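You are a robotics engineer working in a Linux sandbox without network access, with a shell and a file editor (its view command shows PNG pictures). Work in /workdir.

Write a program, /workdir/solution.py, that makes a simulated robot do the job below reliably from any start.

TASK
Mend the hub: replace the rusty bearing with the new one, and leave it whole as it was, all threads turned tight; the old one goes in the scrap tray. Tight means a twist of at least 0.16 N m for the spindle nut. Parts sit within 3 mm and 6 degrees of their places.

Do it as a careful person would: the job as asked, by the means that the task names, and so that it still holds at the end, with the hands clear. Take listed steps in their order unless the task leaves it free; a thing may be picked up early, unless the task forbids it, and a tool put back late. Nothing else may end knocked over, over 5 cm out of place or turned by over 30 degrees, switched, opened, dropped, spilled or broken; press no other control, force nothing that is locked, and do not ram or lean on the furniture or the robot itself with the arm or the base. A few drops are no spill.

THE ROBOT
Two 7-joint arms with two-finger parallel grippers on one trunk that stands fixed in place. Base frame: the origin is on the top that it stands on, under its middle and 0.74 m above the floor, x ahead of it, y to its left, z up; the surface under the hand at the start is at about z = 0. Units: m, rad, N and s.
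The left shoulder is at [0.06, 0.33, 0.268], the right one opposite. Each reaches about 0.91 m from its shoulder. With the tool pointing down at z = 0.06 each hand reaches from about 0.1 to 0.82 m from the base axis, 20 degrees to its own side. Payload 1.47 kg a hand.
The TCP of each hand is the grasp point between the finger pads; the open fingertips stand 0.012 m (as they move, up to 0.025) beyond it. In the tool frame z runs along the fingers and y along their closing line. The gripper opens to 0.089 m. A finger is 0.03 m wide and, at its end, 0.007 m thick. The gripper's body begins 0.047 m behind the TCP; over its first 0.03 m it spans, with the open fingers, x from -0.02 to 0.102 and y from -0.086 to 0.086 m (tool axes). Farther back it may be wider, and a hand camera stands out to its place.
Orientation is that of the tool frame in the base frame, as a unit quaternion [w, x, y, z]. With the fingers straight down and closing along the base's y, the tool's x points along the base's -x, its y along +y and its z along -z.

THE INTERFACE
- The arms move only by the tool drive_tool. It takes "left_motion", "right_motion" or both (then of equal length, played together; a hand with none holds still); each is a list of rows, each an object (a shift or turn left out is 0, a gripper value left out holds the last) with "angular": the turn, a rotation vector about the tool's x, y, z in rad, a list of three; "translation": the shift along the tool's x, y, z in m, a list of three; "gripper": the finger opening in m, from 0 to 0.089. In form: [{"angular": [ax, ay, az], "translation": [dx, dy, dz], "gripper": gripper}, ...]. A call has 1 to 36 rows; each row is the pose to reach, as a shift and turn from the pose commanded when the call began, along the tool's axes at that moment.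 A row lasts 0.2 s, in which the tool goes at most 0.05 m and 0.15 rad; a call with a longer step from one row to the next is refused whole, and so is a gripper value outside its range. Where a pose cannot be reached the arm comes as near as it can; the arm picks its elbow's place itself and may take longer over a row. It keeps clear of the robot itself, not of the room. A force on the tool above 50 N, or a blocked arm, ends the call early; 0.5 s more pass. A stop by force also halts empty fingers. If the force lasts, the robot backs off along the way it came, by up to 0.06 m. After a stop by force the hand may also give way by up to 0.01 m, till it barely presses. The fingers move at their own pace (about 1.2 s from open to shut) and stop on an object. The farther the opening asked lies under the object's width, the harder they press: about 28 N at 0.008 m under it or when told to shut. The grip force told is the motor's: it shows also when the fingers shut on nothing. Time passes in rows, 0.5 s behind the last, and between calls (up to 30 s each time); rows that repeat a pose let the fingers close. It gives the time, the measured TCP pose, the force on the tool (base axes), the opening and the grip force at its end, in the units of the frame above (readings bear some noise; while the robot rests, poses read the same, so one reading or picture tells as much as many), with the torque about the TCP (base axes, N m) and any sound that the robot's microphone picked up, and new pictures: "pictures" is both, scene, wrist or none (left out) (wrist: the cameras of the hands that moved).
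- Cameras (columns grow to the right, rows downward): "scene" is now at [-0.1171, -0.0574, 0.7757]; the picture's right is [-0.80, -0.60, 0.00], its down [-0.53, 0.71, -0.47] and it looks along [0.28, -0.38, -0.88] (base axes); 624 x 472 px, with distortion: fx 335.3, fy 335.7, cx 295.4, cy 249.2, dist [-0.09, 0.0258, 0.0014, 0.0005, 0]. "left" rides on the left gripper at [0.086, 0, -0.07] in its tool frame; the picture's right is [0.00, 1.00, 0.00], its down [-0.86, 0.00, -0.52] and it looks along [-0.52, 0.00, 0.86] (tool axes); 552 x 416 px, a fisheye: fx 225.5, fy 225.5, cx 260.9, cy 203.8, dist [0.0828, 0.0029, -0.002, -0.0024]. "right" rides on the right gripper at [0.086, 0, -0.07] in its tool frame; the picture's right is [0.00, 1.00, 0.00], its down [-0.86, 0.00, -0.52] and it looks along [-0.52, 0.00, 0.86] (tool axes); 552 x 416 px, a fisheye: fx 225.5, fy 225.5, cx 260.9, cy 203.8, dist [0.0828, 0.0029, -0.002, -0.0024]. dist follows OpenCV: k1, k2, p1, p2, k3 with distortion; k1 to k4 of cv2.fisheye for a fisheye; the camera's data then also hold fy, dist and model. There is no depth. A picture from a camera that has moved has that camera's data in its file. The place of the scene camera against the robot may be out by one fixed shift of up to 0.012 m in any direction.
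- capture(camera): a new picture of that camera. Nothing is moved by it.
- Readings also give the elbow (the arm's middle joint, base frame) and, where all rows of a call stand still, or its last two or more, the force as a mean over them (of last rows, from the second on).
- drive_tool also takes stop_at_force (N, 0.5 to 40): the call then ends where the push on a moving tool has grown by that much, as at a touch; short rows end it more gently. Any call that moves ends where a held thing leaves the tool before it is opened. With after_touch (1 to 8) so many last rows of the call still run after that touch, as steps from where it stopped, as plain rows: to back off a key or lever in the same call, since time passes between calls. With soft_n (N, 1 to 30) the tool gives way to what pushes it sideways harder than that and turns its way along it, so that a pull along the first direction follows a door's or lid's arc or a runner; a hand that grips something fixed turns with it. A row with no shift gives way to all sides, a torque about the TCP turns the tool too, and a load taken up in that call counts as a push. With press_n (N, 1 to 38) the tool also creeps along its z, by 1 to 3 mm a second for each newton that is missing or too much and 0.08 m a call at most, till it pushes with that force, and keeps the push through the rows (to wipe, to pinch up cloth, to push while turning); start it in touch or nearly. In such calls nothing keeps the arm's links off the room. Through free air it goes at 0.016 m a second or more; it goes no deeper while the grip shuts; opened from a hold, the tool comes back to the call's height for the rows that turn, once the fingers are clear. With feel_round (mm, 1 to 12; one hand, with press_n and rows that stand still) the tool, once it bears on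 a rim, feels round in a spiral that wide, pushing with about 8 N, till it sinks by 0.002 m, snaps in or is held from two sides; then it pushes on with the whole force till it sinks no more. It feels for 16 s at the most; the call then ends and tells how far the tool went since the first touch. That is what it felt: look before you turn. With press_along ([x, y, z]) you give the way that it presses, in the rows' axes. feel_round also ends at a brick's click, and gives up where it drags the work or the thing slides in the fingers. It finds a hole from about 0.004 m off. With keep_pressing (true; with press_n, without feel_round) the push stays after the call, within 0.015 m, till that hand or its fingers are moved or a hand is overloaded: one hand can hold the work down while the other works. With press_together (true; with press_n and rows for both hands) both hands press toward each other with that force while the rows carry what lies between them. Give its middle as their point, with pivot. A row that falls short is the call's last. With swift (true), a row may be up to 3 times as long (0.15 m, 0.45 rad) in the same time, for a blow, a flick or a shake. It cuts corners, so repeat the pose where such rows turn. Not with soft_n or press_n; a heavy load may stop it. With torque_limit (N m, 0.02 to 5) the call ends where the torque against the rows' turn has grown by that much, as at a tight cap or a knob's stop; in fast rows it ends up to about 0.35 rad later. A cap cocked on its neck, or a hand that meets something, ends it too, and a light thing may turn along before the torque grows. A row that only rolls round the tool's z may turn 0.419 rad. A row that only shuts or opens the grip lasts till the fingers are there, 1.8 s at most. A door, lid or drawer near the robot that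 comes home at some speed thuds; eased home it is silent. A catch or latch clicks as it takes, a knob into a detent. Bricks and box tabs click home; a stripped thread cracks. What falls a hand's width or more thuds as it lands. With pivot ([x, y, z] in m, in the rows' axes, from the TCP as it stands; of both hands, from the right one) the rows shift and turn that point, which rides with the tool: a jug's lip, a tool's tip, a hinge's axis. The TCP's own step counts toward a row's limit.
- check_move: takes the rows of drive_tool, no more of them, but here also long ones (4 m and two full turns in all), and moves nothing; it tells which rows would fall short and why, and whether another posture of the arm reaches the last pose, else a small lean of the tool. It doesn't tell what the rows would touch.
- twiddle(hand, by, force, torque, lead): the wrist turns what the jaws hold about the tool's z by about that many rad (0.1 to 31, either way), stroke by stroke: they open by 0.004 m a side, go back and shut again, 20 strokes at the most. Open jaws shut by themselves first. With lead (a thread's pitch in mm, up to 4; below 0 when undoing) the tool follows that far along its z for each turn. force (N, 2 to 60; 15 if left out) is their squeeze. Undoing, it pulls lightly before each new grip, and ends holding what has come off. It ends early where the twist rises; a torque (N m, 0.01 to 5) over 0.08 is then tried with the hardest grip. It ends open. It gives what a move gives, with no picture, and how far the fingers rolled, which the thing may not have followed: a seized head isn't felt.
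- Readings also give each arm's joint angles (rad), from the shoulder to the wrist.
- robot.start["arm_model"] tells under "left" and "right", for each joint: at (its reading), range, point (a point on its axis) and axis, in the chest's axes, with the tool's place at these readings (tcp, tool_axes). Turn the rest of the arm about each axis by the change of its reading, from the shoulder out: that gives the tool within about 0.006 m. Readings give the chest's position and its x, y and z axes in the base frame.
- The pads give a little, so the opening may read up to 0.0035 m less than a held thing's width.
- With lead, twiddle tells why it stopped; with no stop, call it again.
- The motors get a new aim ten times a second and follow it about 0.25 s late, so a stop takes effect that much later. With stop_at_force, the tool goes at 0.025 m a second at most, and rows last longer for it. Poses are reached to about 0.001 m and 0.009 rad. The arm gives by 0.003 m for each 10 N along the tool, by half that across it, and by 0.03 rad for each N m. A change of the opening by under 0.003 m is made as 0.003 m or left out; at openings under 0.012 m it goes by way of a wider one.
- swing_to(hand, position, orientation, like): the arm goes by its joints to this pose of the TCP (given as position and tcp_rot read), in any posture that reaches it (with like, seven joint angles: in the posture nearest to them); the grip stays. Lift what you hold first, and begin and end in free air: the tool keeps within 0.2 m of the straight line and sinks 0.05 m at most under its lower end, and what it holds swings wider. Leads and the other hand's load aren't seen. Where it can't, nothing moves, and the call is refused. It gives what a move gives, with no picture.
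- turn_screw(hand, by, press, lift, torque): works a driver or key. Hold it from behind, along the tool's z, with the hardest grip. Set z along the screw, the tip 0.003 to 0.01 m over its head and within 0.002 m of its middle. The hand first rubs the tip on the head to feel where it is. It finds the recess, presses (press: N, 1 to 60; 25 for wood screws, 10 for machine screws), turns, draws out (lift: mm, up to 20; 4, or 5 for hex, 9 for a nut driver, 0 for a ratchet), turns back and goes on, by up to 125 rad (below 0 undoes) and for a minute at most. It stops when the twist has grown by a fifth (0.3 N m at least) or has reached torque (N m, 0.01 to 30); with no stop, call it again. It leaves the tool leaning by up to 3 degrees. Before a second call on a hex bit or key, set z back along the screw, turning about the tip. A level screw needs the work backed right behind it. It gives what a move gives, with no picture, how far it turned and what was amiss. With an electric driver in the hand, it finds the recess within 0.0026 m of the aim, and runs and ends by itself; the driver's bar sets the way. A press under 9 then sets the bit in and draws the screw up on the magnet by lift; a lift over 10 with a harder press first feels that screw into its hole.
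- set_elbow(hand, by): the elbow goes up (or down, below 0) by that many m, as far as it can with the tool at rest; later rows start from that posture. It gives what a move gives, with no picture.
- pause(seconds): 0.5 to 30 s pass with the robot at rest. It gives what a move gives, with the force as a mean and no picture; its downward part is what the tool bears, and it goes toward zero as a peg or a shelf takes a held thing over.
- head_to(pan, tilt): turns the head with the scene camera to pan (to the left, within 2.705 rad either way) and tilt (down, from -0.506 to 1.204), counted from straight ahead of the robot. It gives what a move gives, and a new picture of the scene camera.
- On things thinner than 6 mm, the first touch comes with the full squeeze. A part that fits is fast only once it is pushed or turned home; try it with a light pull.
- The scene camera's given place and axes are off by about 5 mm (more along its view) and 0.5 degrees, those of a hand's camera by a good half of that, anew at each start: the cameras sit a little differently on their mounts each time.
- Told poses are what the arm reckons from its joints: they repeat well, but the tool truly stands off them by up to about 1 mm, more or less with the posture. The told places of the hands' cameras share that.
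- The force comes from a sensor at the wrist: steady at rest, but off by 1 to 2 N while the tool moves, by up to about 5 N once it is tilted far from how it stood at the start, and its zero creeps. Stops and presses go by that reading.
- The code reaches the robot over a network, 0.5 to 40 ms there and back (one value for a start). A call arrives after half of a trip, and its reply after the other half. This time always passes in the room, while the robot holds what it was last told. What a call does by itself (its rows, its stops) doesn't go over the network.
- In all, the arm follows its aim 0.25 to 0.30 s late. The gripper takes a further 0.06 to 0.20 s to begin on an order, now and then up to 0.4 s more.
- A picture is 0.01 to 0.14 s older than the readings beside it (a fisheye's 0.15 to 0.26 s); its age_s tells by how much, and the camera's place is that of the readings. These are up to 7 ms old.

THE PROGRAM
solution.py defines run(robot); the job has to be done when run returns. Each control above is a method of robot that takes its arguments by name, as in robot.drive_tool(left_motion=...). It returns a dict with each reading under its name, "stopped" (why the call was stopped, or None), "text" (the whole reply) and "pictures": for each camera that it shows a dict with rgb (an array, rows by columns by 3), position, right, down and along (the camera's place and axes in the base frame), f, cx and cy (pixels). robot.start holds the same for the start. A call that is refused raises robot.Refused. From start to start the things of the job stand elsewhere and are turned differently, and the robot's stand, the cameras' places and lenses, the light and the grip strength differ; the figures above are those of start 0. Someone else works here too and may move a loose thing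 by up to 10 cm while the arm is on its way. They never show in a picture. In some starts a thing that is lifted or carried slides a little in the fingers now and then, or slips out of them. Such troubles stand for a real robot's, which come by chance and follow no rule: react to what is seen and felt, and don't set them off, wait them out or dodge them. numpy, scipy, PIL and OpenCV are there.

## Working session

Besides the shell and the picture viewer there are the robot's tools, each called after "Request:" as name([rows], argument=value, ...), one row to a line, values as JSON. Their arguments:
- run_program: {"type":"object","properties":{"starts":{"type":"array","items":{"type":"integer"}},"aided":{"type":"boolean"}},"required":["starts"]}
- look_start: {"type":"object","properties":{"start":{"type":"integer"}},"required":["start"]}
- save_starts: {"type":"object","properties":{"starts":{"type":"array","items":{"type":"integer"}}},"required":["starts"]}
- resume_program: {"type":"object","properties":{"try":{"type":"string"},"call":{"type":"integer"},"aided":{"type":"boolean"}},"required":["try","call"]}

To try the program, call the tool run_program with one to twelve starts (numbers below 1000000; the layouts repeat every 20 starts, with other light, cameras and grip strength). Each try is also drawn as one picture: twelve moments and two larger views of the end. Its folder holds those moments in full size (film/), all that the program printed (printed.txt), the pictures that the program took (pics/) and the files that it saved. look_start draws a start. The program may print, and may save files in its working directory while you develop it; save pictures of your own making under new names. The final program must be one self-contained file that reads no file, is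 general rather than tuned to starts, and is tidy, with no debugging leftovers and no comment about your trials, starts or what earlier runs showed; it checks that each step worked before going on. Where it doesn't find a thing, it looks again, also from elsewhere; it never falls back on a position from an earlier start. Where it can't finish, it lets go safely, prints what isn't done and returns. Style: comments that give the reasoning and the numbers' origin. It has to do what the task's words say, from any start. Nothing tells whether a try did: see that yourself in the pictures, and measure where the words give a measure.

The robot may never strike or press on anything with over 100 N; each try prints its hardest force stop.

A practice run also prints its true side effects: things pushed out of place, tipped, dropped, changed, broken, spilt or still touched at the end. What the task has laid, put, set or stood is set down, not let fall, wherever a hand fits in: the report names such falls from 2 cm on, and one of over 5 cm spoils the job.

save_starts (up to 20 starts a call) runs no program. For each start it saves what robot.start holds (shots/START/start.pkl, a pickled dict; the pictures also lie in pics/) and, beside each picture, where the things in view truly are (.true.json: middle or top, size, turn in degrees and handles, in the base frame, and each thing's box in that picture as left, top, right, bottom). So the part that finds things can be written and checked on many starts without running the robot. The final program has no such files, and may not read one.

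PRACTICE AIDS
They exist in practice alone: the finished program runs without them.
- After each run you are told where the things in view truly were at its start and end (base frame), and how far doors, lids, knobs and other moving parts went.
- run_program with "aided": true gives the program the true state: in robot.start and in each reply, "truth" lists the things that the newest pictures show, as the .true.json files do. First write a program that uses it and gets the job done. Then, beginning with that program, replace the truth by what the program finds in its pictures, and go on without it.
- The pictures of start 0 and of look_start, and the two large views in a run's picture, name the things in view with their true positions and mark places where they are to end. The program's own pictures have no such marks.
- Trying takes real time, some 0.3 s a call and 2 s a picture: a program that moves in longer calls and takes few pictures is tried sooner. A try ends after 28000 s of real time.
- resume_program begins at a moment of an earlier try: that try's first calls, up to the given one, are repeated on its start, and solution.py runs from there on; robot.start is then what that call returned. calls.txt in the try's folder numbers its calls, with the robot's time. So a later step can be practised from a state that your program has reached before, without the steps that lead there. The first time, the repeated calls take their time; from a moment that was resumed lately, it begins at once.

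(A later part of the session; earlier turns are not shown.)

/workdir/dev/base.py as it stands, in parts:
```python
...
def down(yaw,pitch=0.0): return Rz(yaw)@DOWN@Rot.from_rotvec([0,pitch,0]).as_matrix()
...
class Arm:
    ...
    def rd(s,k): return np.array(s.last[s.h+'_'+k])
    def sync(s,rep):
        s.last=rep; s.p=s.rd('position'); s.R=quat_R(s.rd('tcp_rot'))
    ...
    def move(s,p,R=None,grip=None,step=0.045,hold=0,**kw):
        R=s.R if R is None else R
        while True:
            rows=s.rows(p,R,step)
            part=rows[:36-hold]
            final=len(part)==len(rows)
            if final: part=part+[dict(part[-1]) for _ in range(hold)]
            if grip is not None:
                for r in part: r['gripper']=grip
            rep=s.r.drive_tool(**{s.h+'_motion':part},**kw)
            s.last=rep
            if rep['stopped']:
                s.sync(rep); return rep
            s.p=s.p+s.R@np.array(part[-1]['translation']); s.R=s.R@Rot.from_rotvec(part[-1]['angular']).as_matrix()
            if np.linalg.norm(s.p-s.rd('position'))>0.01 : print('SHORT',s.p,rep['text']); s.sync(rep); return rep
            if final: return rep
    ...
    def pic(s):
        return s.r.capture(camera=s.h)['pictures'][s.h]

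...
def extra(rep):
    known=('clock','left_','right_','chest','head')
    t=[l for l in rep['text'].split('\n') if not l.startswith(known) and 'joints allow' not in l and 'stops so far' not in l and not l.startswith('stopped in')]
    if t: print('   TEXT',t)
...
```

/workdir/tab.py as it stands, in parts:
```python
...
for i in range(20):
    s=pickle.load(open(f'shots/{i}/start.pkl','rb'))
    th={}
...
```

```bash
cd /workdir; cut -c1-130 runs/009_start0/printed.txt; tail -1 runs/009_start0/calls.txt
```

```text
[ 0.843  0.874  0.909  1.105  2.489 -1.438  0.632] [0.192  0.119  0.4309]
SHORT [ 0.349 -0.2    0.22 ] clock: 441.3
left_position: [0.2669, -0.1707, 0.2205]
left_tcp_rot: [0.0, 0.478, 0.878, 0.001]
left_force: [0.0, 0.0, -0.3]
left_torque: [0.02, 0.03, -0.01]
left_grip_width: 0.0512
left_finger_force: 0.1
left_joint angles: [1.04, 1.079, 0.73, 0.504, 2.508, -1.667, 0.374]
left_elbow: [0.17, 0.074, 0.3719]
left hand out of reach, approached as far as the arm can: row 2 (row 2: joint 6 at its end (1 is at the shoulder); short by 0.042 
right_position: [0.3812, -0.5005, 0.3702]
right_tcp_rot: [0.0, -0.001, 1.0, -0.001]
right_force: [0.0, 0.0, 0.3]
right_torque: [0.01, 0.01, -0.02]
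right_grip_width: 0.0888
right_finger_force: 0.1
right_joint angles: [-1.063, -0.428, 0.44, 2.002, 0.176, 1.531, 2.473]
right_elbow: [0.0411, -0.251, 0.5542]
left joints allow a turn about the tool's z of: [3.491, -2.793]
chest position: [-0.0001, -0.0, 0.268]
chest axes: [[1.0, 0.0, 0.0], [0.0, 1.0, 0.0], [0.0, 0.0, 1.0]]
head pan, tilt: [-0.929, 1.08]
stops so far: 1, the hardest at 72 N
SHORT [ 0.349      -0.2         0.04854046] clock: 442.4
left_position: [0.2956, -0.1803, 0.1617]
left_tcp_rot: [0.007, 0.478, 0.878, -0.004]
left_force: [0.4, 0.0, -0.3]
left_torque: [0.01, 0.08, 0.0]
left_grip_width: 0.0512
left_finger_force: 0.1
left_joint angles: [1.021, 1.203, 0.754, 0.442, 2.445, -1.59, 0.321]
left_elbow: [0.1792, 0.0661, 0.3381]
left hand out of reach, approached as far as the arm can: row 2 (row 2: joint 6 at its end (1 is at the shoulder); short by 0.011 
right_position: [0.3812, -0.5003, 0.3702]
right_tcp_rot: [0.0, -0.001, 1.0, -0.001]
right_force: [-0.1, 0.0, 0.1]
right_torque: [0.01, 0.0, -0.02]
right_grip_width: 0.0888
right_finger_force: 0.0
right_joint angles: [-1.063, -0.428, 0.44, 2.002, 0.176, 1.531, 2.473]
right_elbow: [0.0411, -0.251, 0.5542]
left joints allow a turn about the tool's z of: [3.491, -2.618]
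chest position: [-0.0001, -0.0, 0.268]
chest axes: [[1.0, 0.0, 0.0], [0.0, 1.0, 0.0], [0.0, 0.0, 1.0]]
head pan, tilt: [-0.929, 1.08]
stops so far: 1, the hardest at 72 N
SHORT [ 0.349      -0.2         0.03854046] clock: 444.6
left_position: [0.3073, -0.1837, 0.1307]
left_tcp_rot: [0.01, 0.479, 0.878, -0.005]
left_force: [0.0, -0.2, -0.2]
left_torque: [0.04, 0.02, 0.0]
left_grip_width: 0.0512
left_finger_force: 0.0
left_joint angles: [0.991, 1.265, 0.871, 0.447, 2.316, -1.555, 0.33]
left_elbow: [0.185, 0.066, 0.324]
left hand out of reach, approached as far as the arm can: row 2 (row 2: joint 6 at its end (1 is at the shoulder); short by 0.035 
right_position: [0.3812, -0.5003, 0.3702]
right_tcp_rot: [0.0, -0.001, 1.0, -0.001]
right_force: [0.0, 0.1, 0.2]
right_torque: [-0.01, 0.0, -0.02]
right_grip_width: 0.0888
right_finger_force: 0.1
right_joint angles: [-1.063, -0.428, 0.44, 2.002, 0.176, 1.531, 2.473]
right_elbow: [0.0411, -0.251, 0.5542]
left joints allow a turn about the tool's z of: [3.491, -2.618]
chest position: [-0.0001, -0.0, 0.268]
chest axes: [[1.0, 0.0, 0.0], [0.0, 1.0, 0.0], [0.0, 0.0, 1.0]]
head pan, tilt: [-0.929, 1.08]
stops so far: 1, the hardest at 72 N
pick spacer t 445.9 p [ 0.3073 -0.1837  0.1307] F [ 0.1 -0.3 -0.2] T [0.07 0.03 0.01] w 0.0172 0.1 stop 
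SHORT [ 0.349 -0.2    0.22 ] clock: 446.9
left_position: [0.3084, -0.1835, 0.1353]
left_tcp_rot: [0.013, 0.479, 0.878, -0.006]
left_force: [-0.1, 0.1, -0.3]
left_torque: [-0.02, 0.01, -0.01]
left_grip_width: 0.0172
left_finger_force: 0.0
left_joint angles: [0.991, 1.264, 0.885, 0.436, 2.302, -1.564, 0.326]
left_elbow: [0.184, 0.0661, 0.325]
left hand out of reach, approached as far as the arm can: row 1 (row 1: the arm is stretched; short by 0.029 m and 0.0 rad)
right_position: [0.3812, -0.5004, 0.3702]
right_tcp_rot: [0.0, -0.001, 1.0, -0.001]
right_force: [0.0, 0.0, 0.1]
right_torque: [0.0, 0.0, -0.02]
right_grip_width: 0.0888
right_finger_force: 0.0
right_joint angles: [-1.063, -0.428, 0.44, 2.002, 0.176, 1.531, 2.473]
right_elbow: [0.0411, -0.251, 0.5542]
left joints allow a turn about the tool's z of: [3.491, -2.793]
chest position: [-0.0001, -0.0, 0.268]
chest axes: [[1.0, 0.0, 0.0], [0.0, 1.0, 0.0], [0.0, 0.0, 1.0]]
head pan, tilt: [-0.929, 1.08]
stops so far: 1, the hardest at 72 N
   TRUE copper spacer sleeve [0.349, -0.2, 0.015] [0.038, 0.038, 0.029] -90.0 0 [0.0, 0.029] {}
down 0.0398 t 454.1 p [ 0.2222 -0.1549  0.1705] F [ 0.2  0.1 -0.2] T [0.   0.05 0.  ] w 0.0172 0.0 stop 
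  0.0377 t 455.1 p [ 0.222  -0.1547  0.1684] F [ 0.1  0.  -0.2] T [0.01 0.03 0.  ] w 0.0172 0.0 stop 
  0.0361 t 456.0 p [ 0.2223 -0.1549  0.1668] F [ 0.  -0.2 -0.1] T [0.06 0.04 0.  ] w 0.0172 0.1 stop 
  0.0338 t 457.0 p [ 0.2219 -0.1552  0.1645] F [ 0.1 -0.2 -0.2] T [0.05 0.04 0.01] w 0.0172 0.0 stop 
  0.0318 t 458.0 p [ 0.2218 -0.1551  0.1625] F [ 0.1  0.  -0.1] T [0.02 0.05 0.  ] w 0.0172 0.1 stop 
  0.0297 t 458.9 p [ 0.2214 -0.1551  0.1604] F [ 0.1 -0.3 -0.2] T [0.06 0.04 0.  ] w 0.0172 0.2 stop 
  0.0277 t 459.9 p [ 0.2216 -0.1552  0.1584] F [ 0.3  0.  -0.2] T [0.01 0.06 0.  ] w 0.0172 0.0 stop 
  0.0256 t 460.9 p [ 0.2215 -0.1551  0.1563] F [ 0.  -0.2 -0.1] T [ 0.05  0.03 -0.01] w 0.0172 0.0 stop 
  0.0236 t 461.9 p [ 0.2217 -0.155   0.1543] F [ 0.3 -0.1 -0.2] T [0.03 0.06 0.  ] w 0.0172 0.0 stop 
  0.0226 t 462.8 p [ 0.2214 -0.1551  0.1533] F [ 0.1 -0.3 -0.4] T [0.06 0.06 0.  ] w 0.0172 0.1 stop 
  0.0203 t 463.8 p [ 0.2216 -0.1551  0.151 ] F [ 0.  -0.2 -0.2] T [0.06 0.03 0.  ] w 0.0172 0.0 stop 
  0.0176 t 464.8 p [ 0.2218 -0.155   0.1483] F [ 0.  -0.2  0. ] T [0.03 0.03 0.  ] w 0.0172 0.1 stop 
  0.0155 t 465.7 p [ 0.2218 -0.1551  0.1462] F [ 0.  -0.1  0. ] T [0.03 0.01 0.  ] w 0.0172 0.0 stop 
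  0.0134 t 466.7 p [ 0.2218 -0.1548  0.1441] F [-0.1  0.   0. ] T [ 0.02  0.   -0.01] w 0.0172 0.1 stop 
  0.0115 t 467.6 p [ 0.2216 -0.155   0.1422] F [-0.1 -0.1 -0.4] T [0.03 0.   0.  ] w 0.0172 0.0 stop 
   TRUE copper spacer sleeve [0.349, -0.2, 0.015] [0.038, 0.038, 0.029] -90.0 0 [0.0, 0.029] {}
pick hub t 478.3 p [0.2986 0.2694 0.0617] F [1.5 0.3 0.6] T [-0.03  0.04  0.04] w 0.0561 27.7 stop 
   TRUE alloy hub body [0.223, -0.155, 0.148] [0.128, 0.128, 0.066] -90.0 0 [0.115, 0.181] {}
SHORT [ 0.222  -0.155   0.0777] clock: 489.1
left_position: [0.2223, -0.1545, 0.125]
left_tcp_rot: [-0.001, 0.479, 0.878, 0.0]
left_force: [-0.2, 0.1, -6.1]
left_torque: [0.0, -0.01, 0.0]
left_grip_width: 0.0561
left_finger_force: 27.7
left_joint angles: [1.178, 0.778, 0.129, 1.215, 3.046, -1.154, 0.312]
left_elbow: [0.1469, 0.1029, 0.4401]
left hand out of reach, approached as far as the arm can: row 14 (row 14: the arm would meet the other arm; short by 0.004 m and 0
right_position: [0.3812, -0.5004, 0.3702]
right_tcp_rot: [0.0, -0.001, 1.0, -0.001]
right_force: [-0.1, -0.2, 0.0]
right_torque: [0.04, -0.01, -0.02]
right_grip_width: 0.0888
right_finger_force: 0.1
right_joint angles: [-1.063, -0.428, 0.44, 2.002, 0.176, 1.531, 2.473]
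right_elbow: [0.0411, -0.251, 0.5542]
left joints allow a turn about the tool's z of: [0.0, -2.618]
chest position: [-0.0001, -0.0, 0.268]
chest axes: [[1.0, 0.0, 0.0], [0.0, 1.0, 0.0], [0.0, 0.0, 1.0]]
head pan, tilt: [-0.929, 1.08]
stops so far: 1, the hardest at 72 N
down 0.0633 t 489.1 p [ 0.2223 -0.1545  0.125 ] F [-0.2  0.1 -6.1] T [ 0.   -0.01  0.  ] w 0.0561 27.7 stop 
   TEXT ['left hand out of reach, approached as far as the arm can: row 14 (row 14: the arm would meet the other arm; short by 0.0
  0.0635 t 490.1 p [ 0.2223 -0.1545  0.1252] F [-0.1  0.3 -6. ] T [-0.04 -0.01 -0.01] w 0.0561 27.9 stop 
  0.0635 t 491.0 p [ 0.2223 -0.1545  0.1252] F [-0.2  0.1 -6.1] T [ 0.01 -0.02  0.  ] w 0.0561 28.1 stop 
  0.0635 t 492.0 p [ 0.2223 -0.1545  0.1252] F [-0.2  0.2 -5.9] T [-0.01 -0.01  0.  ] w 0.0561 27.6 stop 
  0.0635 t 493.0 p [ 0.2223 -0.1545  0.1252] F [-0.1  0.1 -6. ] T [0.01 0.   0.  ] w 0.0561 27.8 stop 
SHORT [ 0.2223 -0.1545  0.115 ] clock: 493.9
left_position: [0.2223, -0.1545, 0.1252]
left_tcp_rot: [-0.001, 0.479, 0.878, 0.0]
left_force: [-0.2, 0.1, -6.1]
left_torque: [0.0, -0.01, 0.0]
left_grip_width: 0.0561
left_finger_force: 27.9
left_joint angles: [1.178, 0.778, 0.129, 1.215, 3.046, -1.155, 0.312]
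left_elbow: [0.1469, 0.1029, 0.4401]
right_position: [0.3812, -0.5004, 0.3702]
right_tcp_rot: [0.0, -0.001, 1.0, -0.001]
right_force: [-0.1, -0.1, 0.1]
right_torque: [0.03, -0.02, -0.01]
right_grip_width: 0.0888
right_finger_force: 0.0
right_joint angles: [-1.063, -0.428, 0.44, 2.002, 0.176, 1.531, 2.473]
right_elbow: [0.0411, -0.251, 0.5542]
left joints allow a turn about the tool's z of: [0.0, -2.618]
chest position: [-0.0001, -0.0, 0.268]
chest axes: [[1.0, 0.0, 0.0], [0.0, 1.0, 0.0], [0.0, 0.0, 1.0]]
head pan, tilt: [-0.929, 1.08]
stops so far: 1, the hardest at 72 N
  0.0635 t 493.9 p [ 0.2223 -0.1545  0.1252] F [-0.2  0.1 -6.1] T [ 0.   -0.01  0.  ] w 0.0561 27.9 stop 
  0.0635 t 494.9 p [ 0.2223 -0.1545  0.1252] F [ 0.   0.2 -6.1] T [-0.01  0.01  0.  ] w 0.0561 27.9 stop 
  0.0635 t 495.9 p [ 0.2223 -0.1545  0.1252] F [-0.2  0.3 -6.1] T [-0.02 -0.01  0.  ] w 0.0561 28.2 stop 
  0.0635 t 496.8 p [ 0.2223 -0.1545  0.1252] F [-0.2  0.2 -5.9] T [-0.01 -0.01  0.  ] w 0.0561 27.6 stop 
  0.0635 t 497.8 p [ 0.2223 -0.1545  0.1252] F [-0.1  0.1 -6.1] T [0.01 0.01 0.  ] w 0.0561 28.0 stop 
SHORT [ 0.2223 -0.1545  0.1152] clock: 498.8
left_position: [0.2223, -0.1545, 0.1252]
left_tcp_rot: [-0.001, 0.479, 0.878, 0.0]
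left_force: [-0.3, 0.2, -6.1]
left_torque: [-0.01, -0.03, 0.0]
left_grip_width: 0.0561
left_finger_force: 28.0
left_joint angles: [1.178, 0.778, 0.129, 1.215, 3.046, -1.155, 0.312]
left_elbow: [0.1469, 0.1029, 0.4401]
right_position: [0.3812, -0.5004, 0.3702]
right_tcp_rot: [0.0, -0.001, 1.0, -0.001]
right_force: [-0.1, -0.2, 0.1]
right_torque: [0.03, -0.02, -0.01]
right_grip_width: 0.0888
right_finger_force: 0.1
right_joint angles: [-1.063, -0.428, 0.44, 2.002, 0.176, 1.531, 2.473]
right_elbow: [0.0411, -0.251, 0.5542]
left joints allow a turn about the tool's z of: [0.0, -2.618]
chest position: [-0.0001, -0.0, 0.268]
chest axes: [[1.0, 0.0, 0.0], [0.0, 1.0, 0.0], [0.0, 0.0, 1.0]]
head pan, tilt: [-0.929, 1.08]
stops so far: 1, the hardest at 72 N
  0.0635 t 498.8 p [ 0.2223 -0.1545  0.1252] F [-0.3  0.2 -6.1] T [-0.01 -0.03  0.  ] w 0.0561 28.0 stop 
  0.0635 t 499.7 p [ 0.2223 -0.1545  0.1252] F [-0.2  0.1 -6. ] T [ 0.01 -0.02  0.  ] w 0.0561 28.4 stop 
  0.0635 t 500.7 p [ 0.2223 -0.1545  0.1252] F [-0.2  0.1 -5.8] T [ 0.   -0.01 -0.01] w 0.0561 28.0 stop 
  0.0635 t 501.7 p [ 0.2223 -0.1545  0.1252] F [-0.2  0.1 -6. ] T [ 0.   -0.01  0.  ] w 0.0561 27.6 stop 
  0.0635 t 502.6 p [ 0.2223 -0.1545  0.1252] F [-0.2  0.2 -5.9] T [-0.01 -0.01 -0.01] w 0.0561 28.0 stop 
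   TRUE alloy hub body [0.222, -0.156, 0.053] [0.128, 0.128, 0.066] -92.0 0 [0.02, 0.086] {}
pick outer t 513.3 p [0.3002 0.1283 0.0473] F [ 0.9 -0.5  5.9] T [0.06 0.05 0.  ] w 0.0221 1.8 stop 
   TRUE small outer bearing [0.299, 0.129, 0.011] [0.043, 0.043, 0.022] -90.0 0 [0.0, 0.022] {}
SHORT [ 0.222  -0.155   0.1173] clock: 521.6
left_position: [0.2216, -0.1555, 0.1354]
left_tcp_rot: [0.0, 0.48, 0.878, -0.001]
left_force: [0.1, -0.1, -0.3]
left_torque: [0.04, 0.04, 0.0]
left_grip_width: 0.0216
left_finger_force: 0.1
left_joint angles: [1.183, 0.77, 0.126, 1.199, 3.049, -1.176, 0.309]
left_elbow: [0.1448, 0.104, 0.4421]
left hand out of reach, approached as far as the arm can: row 11 (row 11: the arm would meet the other arm; short by 0.006 m and 0
right_position: [0.3812, -0.5003, 0.3702]
right_tcp_rot: [0.0, -0.001, 1.0, -0.001]
right_force: [-0.1, -0.2, 0.2]
right_torque: [0.01, 0.0, -0.02]
right_grip_width: 0.0888
right_finger_force: 0.1
right_joint angles: [-1.063, -0.428, 0.44, 2.002, 0.176, 1.531, 2.473]
right_elbow: [0.0411, -0.251, 0.5542]
left joints allow a turn about the tool's z of: [0.0, -2.618]
chest position: [-0.0001, -0.0, 0.268]
chest axes: [[1.0, 0.0, 0.0], [0.0, 1.0, 0.0], [0.0, 0.0, 1.0]]
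head pan, tilt: [-0.929, 1.08]
stops so far: 1, the hardest at 72 N
down 0.0881 t 521.6 p [ 0.2216 -0.1555  0.1354] F [ 0.1 -0.1 -0.3] T [0.04 0.04 0.  ] w 0.0216 0.1 stop 
   TEXT ['left hand out of reach, approached as far as the arm can: row 11 (row 11: the arm would meet the other arm; short by 0.0
  0.0882 t 522.5 p [ 0.2216 -0.1555  0.1355] F [ 0.1 -0.1 -0.1] T [0.03 0.03 0.  ] w 0.0216 0.1 stop 
  0.0882 t 523.5 p [ 0.2216 -0.1555  0.1355] F [ 0.1  0.  -0.2] T [0.01 0.04 0.01] w 0.0216 0.0 stop 
  0.0882 t 524.5 p [ 0.2216 -0.1555  0.1355] F [ 0.   0.1 -0.2] T [0.   0.02 0.  ] w 0.0216 0.2 stop 
  0.0882 t 525.5 p [ 0.2216 -0.1555  0.1355] F [ 0.1  0.  -0.2] T [0.01 0.03 0.  ] w 0.0216 0.1 stop 
SHORT [ 0.2216 -0.1555  0.1254] clock: 526.4
left_position: [0.2216, -0.1555, 0.1355]
left_tcp_rot: [0.0, 0.48, 0.878, -0.001]
left_force: [0.0, 0.0, -0.2]
left_torque: [0.02, 0.03, 0.0]
left_grip_width: 0.0216
left_finger_force: 0.0
left_joint angles: [1.183, 0.77, 0.126, 1.199, 3.049, -1.176, 0.309]
left_elbow: [0.1448, 0.104, 0.4421]
right_position: [0.3812, -0.5003, 0.3702]
right_tcp_rot: [0.0, -0.001, 1.0, -0.001]
right_force: [-0.2, -0.2, 0.2]
right_torque: [0.02, -0.01, -0.02]
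right_grip_width: 0.0888
right_finger_force: 0.0
right_joint angles: [-1.063, -0.428, 0.44, 2.002, 0.176, 1.531, 2.473]
right_elbow: [0.0411, -0.251, 0.5542]
left joints allow a turn about the tool's z of: [0.0, -2.618]
chest position: [-0.0001, -0.0, 0.268]
chest axes: [[1.0, 0.0, 0.0], [0.0, 1.0, 0.0], [0.0, 0.0, 1.0]]
head pan, tilt: [-0.929, 1.08]
stops so far: 1, the hardest at 72 N
  0.0882 t 526.4 p [ 0.2216 -0.1555  0.1355] F [ 0.   0.  -0.2] T [0.02 0.03 0.  ] w 0.0216 0.0 stop 
  0.0882 t 527.4 p [ 0.2216 -0.1555  0.1355] F [ 0.1  0.  -0.2] T [0.01 0.04 0.  ] w 0.0216 0.0 stop 
  0.0882 t 528.4 p [ 0.2216 -0.1555  0.1355] F [ 0.2 -0.1 -0.4] T [0.03 0.06 0.01] w 0.0216 0.1 stop 
  0.0882 t 529.3 p [ 0.2216 -0.1555  0.1355] F [ 0.   0.  -0.2] T [0.02 0.02 0.01] w 0.0216 0.0 stop 
  0.0882 t 530.3 p [ 0.2216 -0.1555  0.1355] F [ 0.1  0.  -0.3] T [0.01 0.03 0.  ] w 0.0216 0.1 stop 
SHORT [ 0.2216 -0.1555  0.1255] clock: 531.3
left_position: [0.2216, -0.1555, 0.1355]
left_tcp_rot: [0.0, 0.48, 0.878, -0.001]
left_force: [-0.1, 0.1, -0.1]
left_torque: [0.01, 0.01, 0.0]
left_grip_width: 0.0216
left_finger_force: 0.0
left_joint angles: [1.183, 0.77, 0.126, 1.199, 3.049, -1.176, 0.309]
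left_elbow: [0.1448, 0.104, 0.4421]
right_position: [0.3812, -0.5003, 0.3702]
right_tcp_rot: [0.0, -0.001, 1.0, -0.001]
right_force: [-0.2, -0.2, 0.0]
right_torque: [0.02, -0.02, -0.02]
right_grip_width: 0.0888
right_finger_force: 0.0
right_joint angles: [-1.063, -0.428, 0.44, 2.002, 0.176, 1.531, 2.473]
right_elbow: [0.0411, -0.251, 0.5542]
left joints allow a turn about the tool's z of: [0.0, -2.618]
chest position: [-0.0001, -0.0, 0.268]
chest axes: [[1.0, 0.0, 0.0], [0.0, 1.0, 0.0], [0.0, 0.0, 1.0]]
head pan, tilt: [-0.929, 1.08]
stops so far: 1, the hardest at 72 N
  0.0882 t 531.3 p [ 0.2216 -0.1555  0.1355] F [-0.1  0.1 -0.1] T [0.01 0.01 0.  ] w 0.0216 0.0 stop 
  0.0882 t 532.2 p [ 0.2216 -0.1555  0.1355] F [ 0.1  0.  -0.2] T [0.02 0.03 0.  ] w 0.0216 0.0 stop 
  0.0882 t 533.2 p [ 0.2216 -0.1555  0.1355] F [ 0.1  0.  -0.2] T [0.01 0.04 0.  ] w 0.0216 0.0 stop 
  0.0882 t 534.2 p [ 0.2216 -0.1555  0.1355] F [ 0.1 -0.1 -0.3] T [0.04 0.04 0.01] w 0.0216 0.2 stop 
  0.0882 t 535.1 p [ 0.2216 -0.1555  0.1355] F [ 0.1  0.1 -0.1] T [-0.01  0.03  0.  ] w 0.0216 0.0 stop 
   TRUE small outer bearing [0.299, 0.129, 0.011] [0.043, 0.043, 0.022] -90.0 0 [0.0, 0.022] {}
pick washer t 544.8 p [0.2098 0.02   0.0321] F [-0.1  0.3 -0.2] T [-0.02  0.    0.  ] w 0.0256 0.1 stop 
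   TRUE thick spindle washer [0.21, 0.02, 0.003] [0.046, 0.046, 0.005] -90.0 0 [0.0, 0.005] {}
SHORT [ 0.222  -0.155   0.1241] clock: 551.3
left_position: [0.2221, -0.1553, 0.1354]
left_tcp_rot: [0.0, 0.479, 0.878, -0.001]
left_force: [0.2, 0.1, -0.3]
left_torque: [0.01, 0.05, 0.0]
left_grip_width: 0.0256
left_finger_force: 0.2
left_joint angles: [1.185, 0.771, 0.12, 1.197, 3.053, -1.178, 0.305]
left_elbow: [0.1449, 0.1039, 0.442]
left hand out of reach, approached as far as the arm can: row 7 (row 7: the arm would meet the other arm; short by 0.003 m and 0.0
right_position: [0.3812, -0.5004, 0.3702]
right_tcp_rot: [0.0, -0.001, 1.0, -0.001]
right_force: [0.1, -0.3, 0.0]
right_torque: [0.03, 0.02, -0.01]
right_grip_width: 0.0888
right_finger_force: 0.1
right_joint angles: [-1.063, -0.428, 0.44, 2.002, 0.176, 1.531, 2.473]
right_elbow: [0.0411, -0.251, 0.5542]
left joints allow a turn about the tool's z of: [0.0, -2.618]
chest position: [-0.0001, -0.0, 0.268]
chest axes: [[1.0, 0.0, 0.0], [0.0, 1.0, 0.0], [0.0, 0.0, 1.0]]
head pan, tilt: [-0.929, 1.08]
stops so far: 1, the hardest at 72 N
down 0.1033 t 551.3 p [ 0.2221 -0.1553  0.1354] F [ 0.2  0.1 -0.3] T [0.01 0.05 0.  ] w 0.0256 0.2 stop 
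   TEXT ['left hand out of reach, approached as far as the arm can: row 7 (row 7: the arm would meet the other arm; short by 0.003
  0.1033 t 552.2 p [ 0.222  -0.1552  0.1354] F [ 0.3  0.  -0.2] T [0.01 0.06 0.  ] w 0.0256 0.0 stop 
  0.1033 t 553.2 p [ 0.222  -0.1552  0.1354] F [ 0.2  0.  -0.2] T [0.03 0.04 0.  ] w 0.0256 0.2 stop 
  0.1033 t 554.2 p [ 0.222  -0.1552  0.1354] F [ 0.2  0.  -0.2] T [0.02 0.04 0.  ] w 0.0256 0.1 stop 
  0.1033 t 555.1 p [ 0.222  -0.1553  0.1354] F [ 0.1  0.  -0.2] T [0.02 0.03 0.  ] w 0.0256 0.0 stop 
SHORT [ 0.2221 -0.1553  0.1254] clock: 556.1
left_position: [0.222, -0.1552, 0.1354]
left_tcp_rot: [0.0, 0.479, 0.878, -0.001]
left_force: [0.0, 0.1, -0.1]
left_torque: [0.01, 0.01, 0.0]
left_grip_width: 0.0256
left_finger_force: 0.0
left_joint angles: [1.185, 0.771, 0.12, 1.197, 3.053, -1.178, 0.305]
left_elbow: [0.1449, 0.1039, 0.442]
right_position: [0.3812, -0.5004, 0.3702]
right_tcp_rot: [0.0, -0.001, 1.0, -0.001]
right_force: [-0.1, -0.3, 0.2]
right_torque: [0.02, 0.0, -0.01]
right_grip_width: 0.0888
right_finger_force: 0.1
right_joint angles: [-1.063, -0.428, 0.44, 2.002, 0.176, 1.531, 2.473]
right_elbow: [0.0411, -0.251, 0.5542]
left joints allow a turn about the tool's z of: [0.0, -2.618]
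chest position: [-0.0001, -0.0, 0.268]
chest axes: [[1.0, 0.0, 0.0], [0.0, 1.0, 0.0], [0.0, 0.0, 1.0]]
head pan, tilt: [-0.929, 1.08]
stops so far: 1, the hardest at 72 N
  0.1033 t 556.1 p [ 0.222  -0.1552  0.1354] F [ 0.   0.1 -0.1] T [0.01 0.01 0.  ] w 0.0256 0.0 stop 
  0.1033 t 557.1 p [ 0.222  -0.1552  0.1354] F [ 0.1  0.2 -0.2] T [-0.01  0.03  0.  ] w 0.0256 0.0 stop 
  0.1033 t 558.0 p [ 0.222  -0.1552  0.1354] F [ 0.1  0.1 -0.2] T [0.01 0.03 0.  ] w 0.0256 0.0 stop 
  0.1033 t 559.0 p [ 0.222  -0.1552  0.1354] F [ 0.1  0.1 -0.3] T [0.01 0.03 0.  ] w 0.0256 0.0 stop 
  0.1033 t 560.0 p [ 0.222  -0.1552  0.1354] F [ 0.   0.2 -0.2] T [0.   0.01 0.  ] w 0.0256 0.1 stop 
SHORT [ 0.222  -0.1552  0.1254] clock: 560.9
left_position: [0.222, -0.1553, 0.1354]
left_tcp_rot: [0.0, 0.479, 0.878, -0.001]
left_force: [0.1, 0.1, -0.2]
left_torque: [0.0, 0.02, 0.0]
left_grip_width: 0.0256
left_finger_force: 0.0
left_joint angles: [1.185, 0.771, 0.12, 1.197, 3.053, -1.178, 0.305]
left_elbow: [0.1449, 0.1039, 0.442]
right_position: [0.3812, -0.5004, 0.3702]
right_tcp_rot: [0.0, -0.001, 1.0, -0.001]
right_force: [0.0, -0.3, 0.0]
right_torque: [0.03, 0.01, -0.01]
right_grip_width: 0.0888
right_finger_force: 0.0
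right_joint angles: [-1.063, -0.428, 0.44, 2.002, 0.176, 1.531, 2.473]
right_elbow: [0.0411, -0.251, 0.5542]
left joints allow a turn about the tool's z of: [0.0, -2.618]
chest position: [-0.0001, -0.0, 0.268]
chest axes: [[1.0, 0.0, 0.0], [0.0, 1.0, 0.0], [0.0, 0.0, 1.0]]
head pan, tilt: [-0.929, 1.08]
stops so far: 1, the hardest at 72 N
  0.1033 t 560.9 p [ 0.222  -0.1553  0.1354] F [ 0.1  0.1 -0.2] T [0.   0.02 0.  ] w 0.0256 0.0 stop 
  0.1033 t 561.9 p [ 0.222  -0.1553  0.1354] F [ 0.2  0.2 -0.2] T [-0.01  0.05 -0.01] w 0.0256 0.1 stop 
  0.1033 t 562.9 p [ 0.222  -0.1552  0.1354] F [ 0.2  0.1 -0.2] T [0.01 0.04 0.  ] w 0.0256 0.1 stop 
  0.1033 t 563.8 p [ 0.222  -0.1552  0.1354] F [ 0.2  0.  -0.2] T [0.01 0.05 0.  ] w 0.0256 0.1 stop 
  0.1033 t 564.8 p [ 0.222  -0.1552  0.1354] F [ 0.3  0.1 -0.3] T [0.01 0.05 0.  ] w 0.0256 0.1 stop 
   TRUE thick spindle washer [0.21, 0.02, 0.003] [0.046, 0.046, 0.005] -90.0 0 [0.0, 0.005] {}
pick nut t 574.2 p [ 0.2798 -0.0088  0.0363] F [ 0.  -0.3  0.2] T [0.03 0.01 0.  ] w 0.0319 27.6 stop 
   TRUE spindle nut [0.222, -0.154, 0.131] [0.032, 0.037, 0.014] 93.0 0 [0.124, 0.138] {}
   TRUE blue nut retainer [0.281, 0.06, 0.007] [0.043, 0.043, 0.013] -90.0 0 [0.0, 0.013] {}
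down 0.1082 t 582.0 p [ 0.222  -0.1549  0.1445] F [ 0.1 -0.7  0.2] T [-0.04  0.03 -0.02] w 0.0319 27.8 stop stopped in row 5 (left
  0.1082 t 582.9 p [ 0.222  -0.1548  0.1445] F [-1.3 -0.7  3.9] T [ 0.    0.06 -0.01] w 0.0319 27.8 stop 
  0.1082 t 583.9 p [ 0.222  -0.1548  0.1445] F [-1.8  0.2  7.4] T [ 0.03  0.05 -0.01] w 0.0319 27.9 stop 
372 584.7 s drive_tool
```

```bash
cd /workdir; cat > dev/cam.py <<'E'
import numpy as np, cv2, json, glob, pickle
def project(pic,P):
    d=np.asarray(P,float)-pic['position']
    x,y,z=d@np.array(pic['right']),d@np.array(pic['down']),d@np.array(pic['along'])
    k=pic['dist']
    if pic['model']=='fisheye':
        r=np.hypot(x,y)+1e-12; t=np.arctan2(r,z); s=t*(1+k[0]*t**2+k[1]*t**4+k[2]*t**6+k[3]*t**8)/r
        u,v=x*s,y*s; ok=t<1.12
    else:
        zz=np.maximum(z,1e-6); a,b=x/zz,y/zz; r2=a*a+b*b; g=1+k[0]*r2+k[1]*r2**2+k[4]*r2**3
        u=a*g+2*k[2]*a*b+k[3]*(r2+2*a*a); v=b*g+k[2]*(r2+2*b*b)+2*k[3]*a*b; ok=(z>0)&(r2<2.0)
    u=u*pic['f']+pic['cx']; v=v*pic['fy']+pic['cy']
    return u,v,ok
def load(fn):
    p=json.load(open(fn[:-4]+'.json')); p={k:(np.array(v) if isinstance(v,list) else v) for k,v in p.items()}
    p['rgb']=cv2.imread(fn)[:,:,::-1].copy(); return p
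def ortho(pic,x0,x1,y0,y1,res,z=0):
    xs=np.arange(x1,x0,-res); ys=np.arange(y1,y0,-res)
    X,Y=np.meshgrid(xs,ys,indexing='ij'); u,v,ok=project(pic,np.dstack([X,Y,X*0+z]))
    u=np.where(ok,u,-9).astype('f4')
    return cv2.remap(pic['rgb'],u,v.astype('f4'),cv2.INTER_LINEAR)
def things(i):
    th={}
    for f in glob.glob(f'/workdir/shots/{i}/pics/*.true.json'):
        for t in json.load(open(f))['things']:
            if 'centre' in t: th[t['name']]=t
    return th
E
python3 - <<'E'
import sys; sys.path.insert(0,'dev')
from cam import *
ims=[]
for i in range(20):
    s=pickle.load(open(f'shots/{i}/start.pkl','rb'))
    x0,x1,y0,y1,res=-0.25,0.95,-0.8,0.8,0.0035
    m=ortho(s['pictures']['scene'],x0,x1,y0,y1,res)[:,:,::-1].copy()
    px=lambda p:(int((y1-p[1])/res),int((x1-p[0])/res))
    for n,t in things(i).items():
        a=np.radians(t['yaw']); ex=np.array([np.cos(a),np.sin(a)]); ey=np.array([-ex[1],ex[0]]); c=np.array(t['centre'][:2])
        pts=np.array([px(c+ex*t['size'][0]/2*sx+ey*t['size'][1]/2*sy) for sx,sy in((1,1),(1,-1),(-1,-1),(-1,1))])
        cv2.polylines(m,[pts],True,(255,0,255),1)
    for p in ((0.06,0.33),(0.06,-0.33),(0,0)): cv2.circle(m,px(p),int(0.063/res),(0,0,255),1)
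    cv2.putText(m,str(i),(5,25),0,0.9,(0,255,255),2); ims.append(m)
cv2.imwrite('pics/top.png',np.vstack([np.hstack(ims[r*4:r*4+4]) for r in range(5)]))
E
```

```text
(no output)
```

View /workdir/pics/top.png

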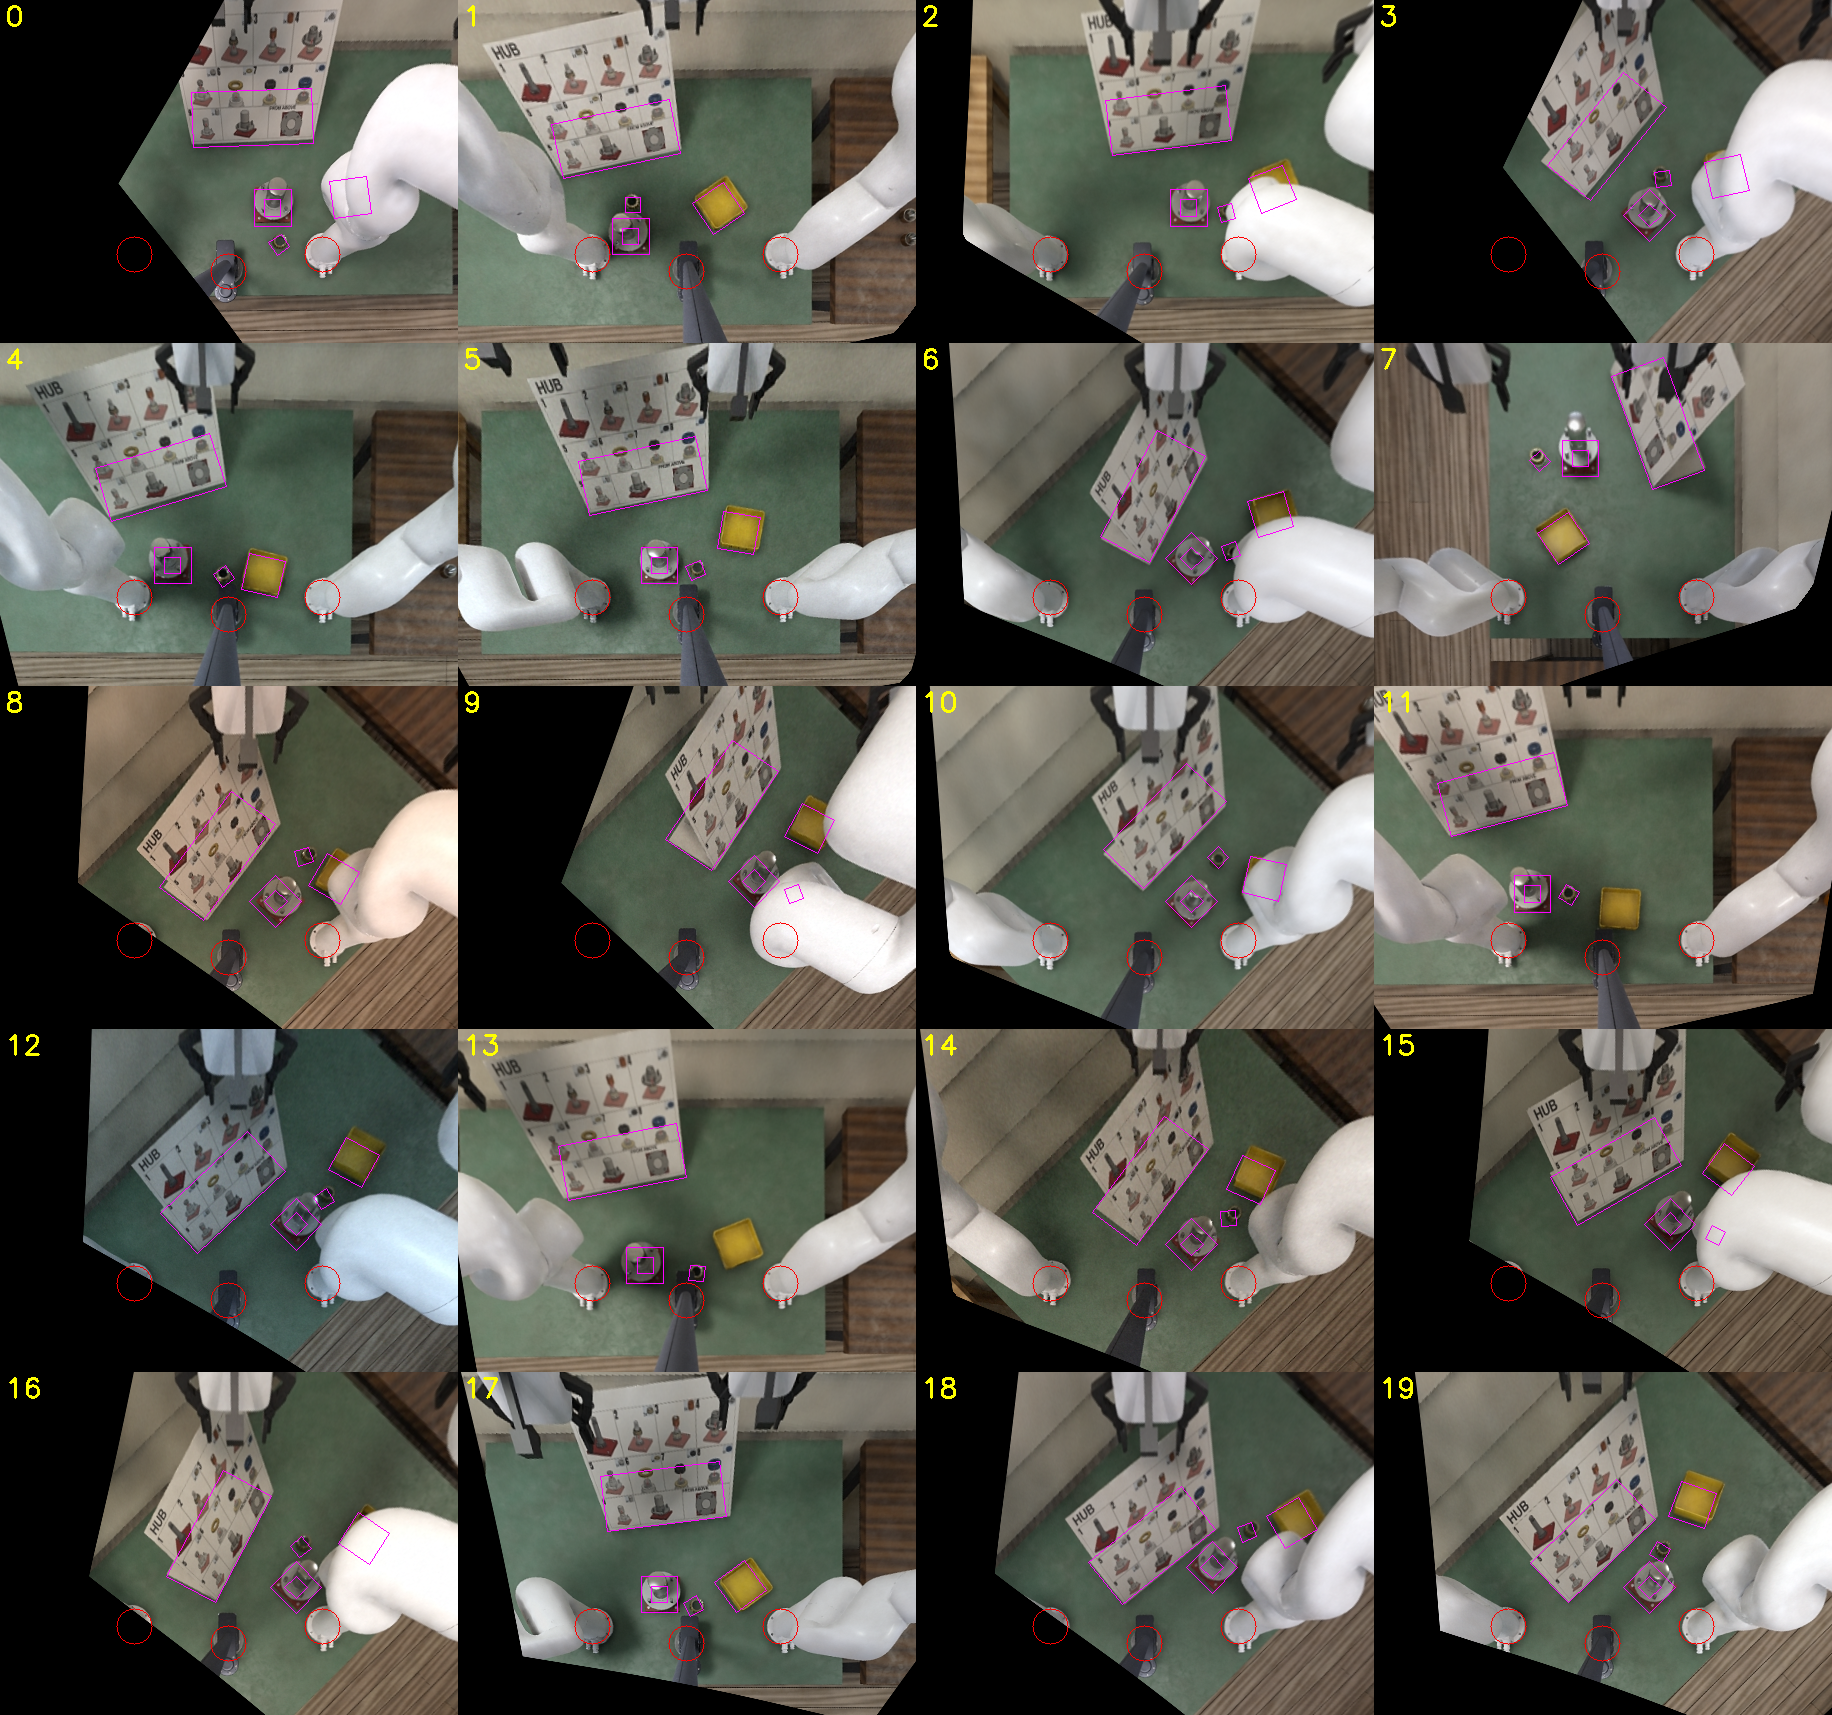

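```bash
cd /workdir; cat > dev/kin.py <<'E'
class Kin:
    def __init__(s,m,chest=(0,0,0.268)):
        s.at=np.array(m['at']); s.lo,s.hi=np.array(m['range']).T
        s.pt=np.array(m['point'])+chest; s.ax=np.array(m['axis']); s.ax/=np.linalg.norm(s.ax,axis=1)[:,None]
        s.tcp=np.array(m['tcp'])+chest; s.R0=Rot.from_matrix(np.array(m['tool_axes']).T).as_matrix()
    def fk(s,q):
        R=np.eye(3); t=np.zeros(3); P=[];A=[]
        for i in range(7):
            P.append(R@s.pt[i]+t); A.append(R@s.ax[i])
            Ri=cv2.Rodrigues(s.ax[i]*(q[i]-s.at[i]))[0]
            t=t+R@(s.pt[i]-Ri@s.pt[i]); R=R@Ri
        return R@s.tcp+t,R@s.R0,np.array(P),np.array(A)
    def jac(s,q):
        p,R,P,A=s.fk(q); return p,R,np.vstack([np.cross(A,p-P).T,A.T])
    def ik(s,q,p,R,it=50,pref=None):
        q=np.array(q,float)
        for k in range(it):
            p0,R0,J=s.jac(q); e=np.r_[p-p0,cv2.Rodrigues(R@R0.T)[0].ravel()]
            Ji=J.T@np.linalg.inv(J@J.T+1e-4*np.eye(6)); dq=Ji@e
            if pref is not None: dq+=(np.eye(7)-np.linalg.pinv(J)@J)@pref(q)*0.3
            q=np.clip(q+dq*min(1,0.3/(abs(dq).max()+1e-9)),s.lo,s.hi)
            if pref is None and abs(e).max()<1e-5: break
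        return q,abs(e).max()
E
cat > dev/e9.py <<'E'
def run(robot):
    L=Arm(robot,'left'); K=Kin(robot.start['arm_model']['left']); log=[]
    def go(p,R):
        rows=L.rows(p,R); n=len(rows); p0,R0=L.p.copy(),L.R.copy()
        for k in list(range(3,n,3))+[n]:
            L.move(p0+(np.array(p)-p0)*k/n,R0@Rot.from_rotvec(rows[k-1]['angular']).as_matrix())
            log.append((L.p.copy(),L.R.copy(),L.rd('joint angles')))
        print(np.round(p,3),L.rd('joint angles'),L.rd('elbow'))
    log.append((L.p.copy(),L.R.copy(),L.rd('joint angles')))
    go([0.36,0.1,0.33],down(0.8)); go([0.3,0,0.3],down(1.9))
    for y in (3.0,1.9,0.5,1.9): go([0.222,-0.155,0.2],down(y))
    for k in range(2):
        go([0.25,0.05,0.2],down(1.9)); go([0.25,0.05,0.04],down(1.9)); go([0.25,0.05,0.2],down(1.9)); go([0.222,-0.155,0.2],down(1.9))
    go([0.222,-0.155,0.2],down(0.3)); go([0.222,-0.155,0.2],down(0.3,-0.65)); go([0.222,-0.155,0.2],down(0.3))
    go([0.222,-0.155,0.2],down(-0.5)); go([0.222,-0.155,0.2],down(-1.0)); go([0.222,-0.155,0.2],down(0.5)); go([0.222,-0.155,0.2],down(1.9))
    for k in range(3): L.move(L.p,hold=5); print(L.rd('joint angles'))
    L.sync(robot.set_elbow(hand='left',by=0.2)); print('elbow',L.rd('joint angles'),L.rd('elbow')); extra(L.last)
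    pickle.dump(log,open('iklog.pkl','wb'))
E
sed -i "s/print('SHORT',s.p,rep\['text'\]); s.sync(rep); return rep/extra(rep); raise RuntimeError('short')/" dev/base.py
cat dev/base.py dev/kin.py dev/e9.py > solution.py
```

```text
(no output)
```

Request:
run_program(starts=[0], aided=true)

```text
start 0: the program crashed; ended at 23 s after 20 calls; force stops 0; side effects: none; picture: runs/010_start0/film.png
truly, at the start (base frame, m): new bearing middle [0.094, -0.178, 0.01], turned -148.0 degrees; alloy hub body middle [0.222, -0.155, 0.053], turned -90.0 degrees; grease cap middle [0.222, -0.155, 0.102], turned -90.0 degrees; scrap tray top [0.258, -0.426, 0.004], turned -82.0 degrees; trailer hub leaflet middle [0.538, -0.085, 0.133], turned -88.0 degrees; scrap tray middle [0.258, -0.426, 0.015], turned -82.0 degrees
truly, at the end (base frame, m): new bearing middle [0.094, -0.178, 0.01], turned -148.0 degrees; alloy hub body middle [0.222, -0.155, 0.053], turned -90.0 degrees; grease cap middle [0.222, -0.155, 0.102], turned -90.0 degrees; scrap tray top [0.258, -0.426, 0.004], turned -82.0 degrees; scrap tray middle [0.258, -0.426, 0.015], turned -82.0 degrees; trailer hub leaflet middle [0.538, -0.085, 0.133], turned -88.0 degrees
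[0.36 0.1  0.33] [ 0.524 -0.347  0.108  2.096  0.042  1.388 -1.724] [0.0129 0.3509 0.5611]
[0.3 0.  0.3] [ 0.463 -0.264  0.426  2.08   0.11   1.306 -0.396] [0.0231 0.324  0.5629]
[ 0.222 -0.155  0.2  ] [ 0.613  0.209  0.684  1.92  -0.152  1.066  1.22 ] [0.123  0.2451 0.5459]
[ 0.222 -0.155  0.2  ] [ 0.508  0.227  0.799  1.922 -0.188  1.065  0.143] [0.1309 0.248  0.5447]
[ 0.222 -0.155  0.2  ] [ 0.44   0.241  0.873  1.923 -0.211  1.066 -0.452] [0.136  0.25   0.5441]
[ 0.222 -0.155  0.2  ] [ 0.606  0.208  0.691  1.922 -0.154  1.063  0.904] [0.123  0.246  0.5458]
Traceback (most recent call last):
  File "solution.py", line 92, in run
    go([0.25,0.05,0.2],down(1.9)); go([0.25,0.05,0.04],down(1.9)); go([0.25,0.05,0.2],down(1.9)); go([0.222,-0.155,0.2],down(1.9))
    ~~^^^^^^^^^^^^^^^^^^^^^^^^^^^
  File "solution.py", line 85, in go
    L.move(p0+(np.array(p)-p0)*k/n,R0@Rot.from_rotvec(rows[k-1]['angular']).as_matrix())
    ~~~~~~^^^^^^^^^^^^^^^^^^^^^^^^^^^^^^^^^^^^^^^^^^^^^^^^^^^^^^^^^^^^^^^^^^^^^^^^^^^^^^
  File "solution.py", line 39, in move
    if np.linalg.norm(s.p-s.rd('position'))>0.01 : extra(rep); raise RuntimeError('short')
                                                               ^^^^^^^^^^^^^^^^^^^^^^^^^^^
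RuntimeError: short
```

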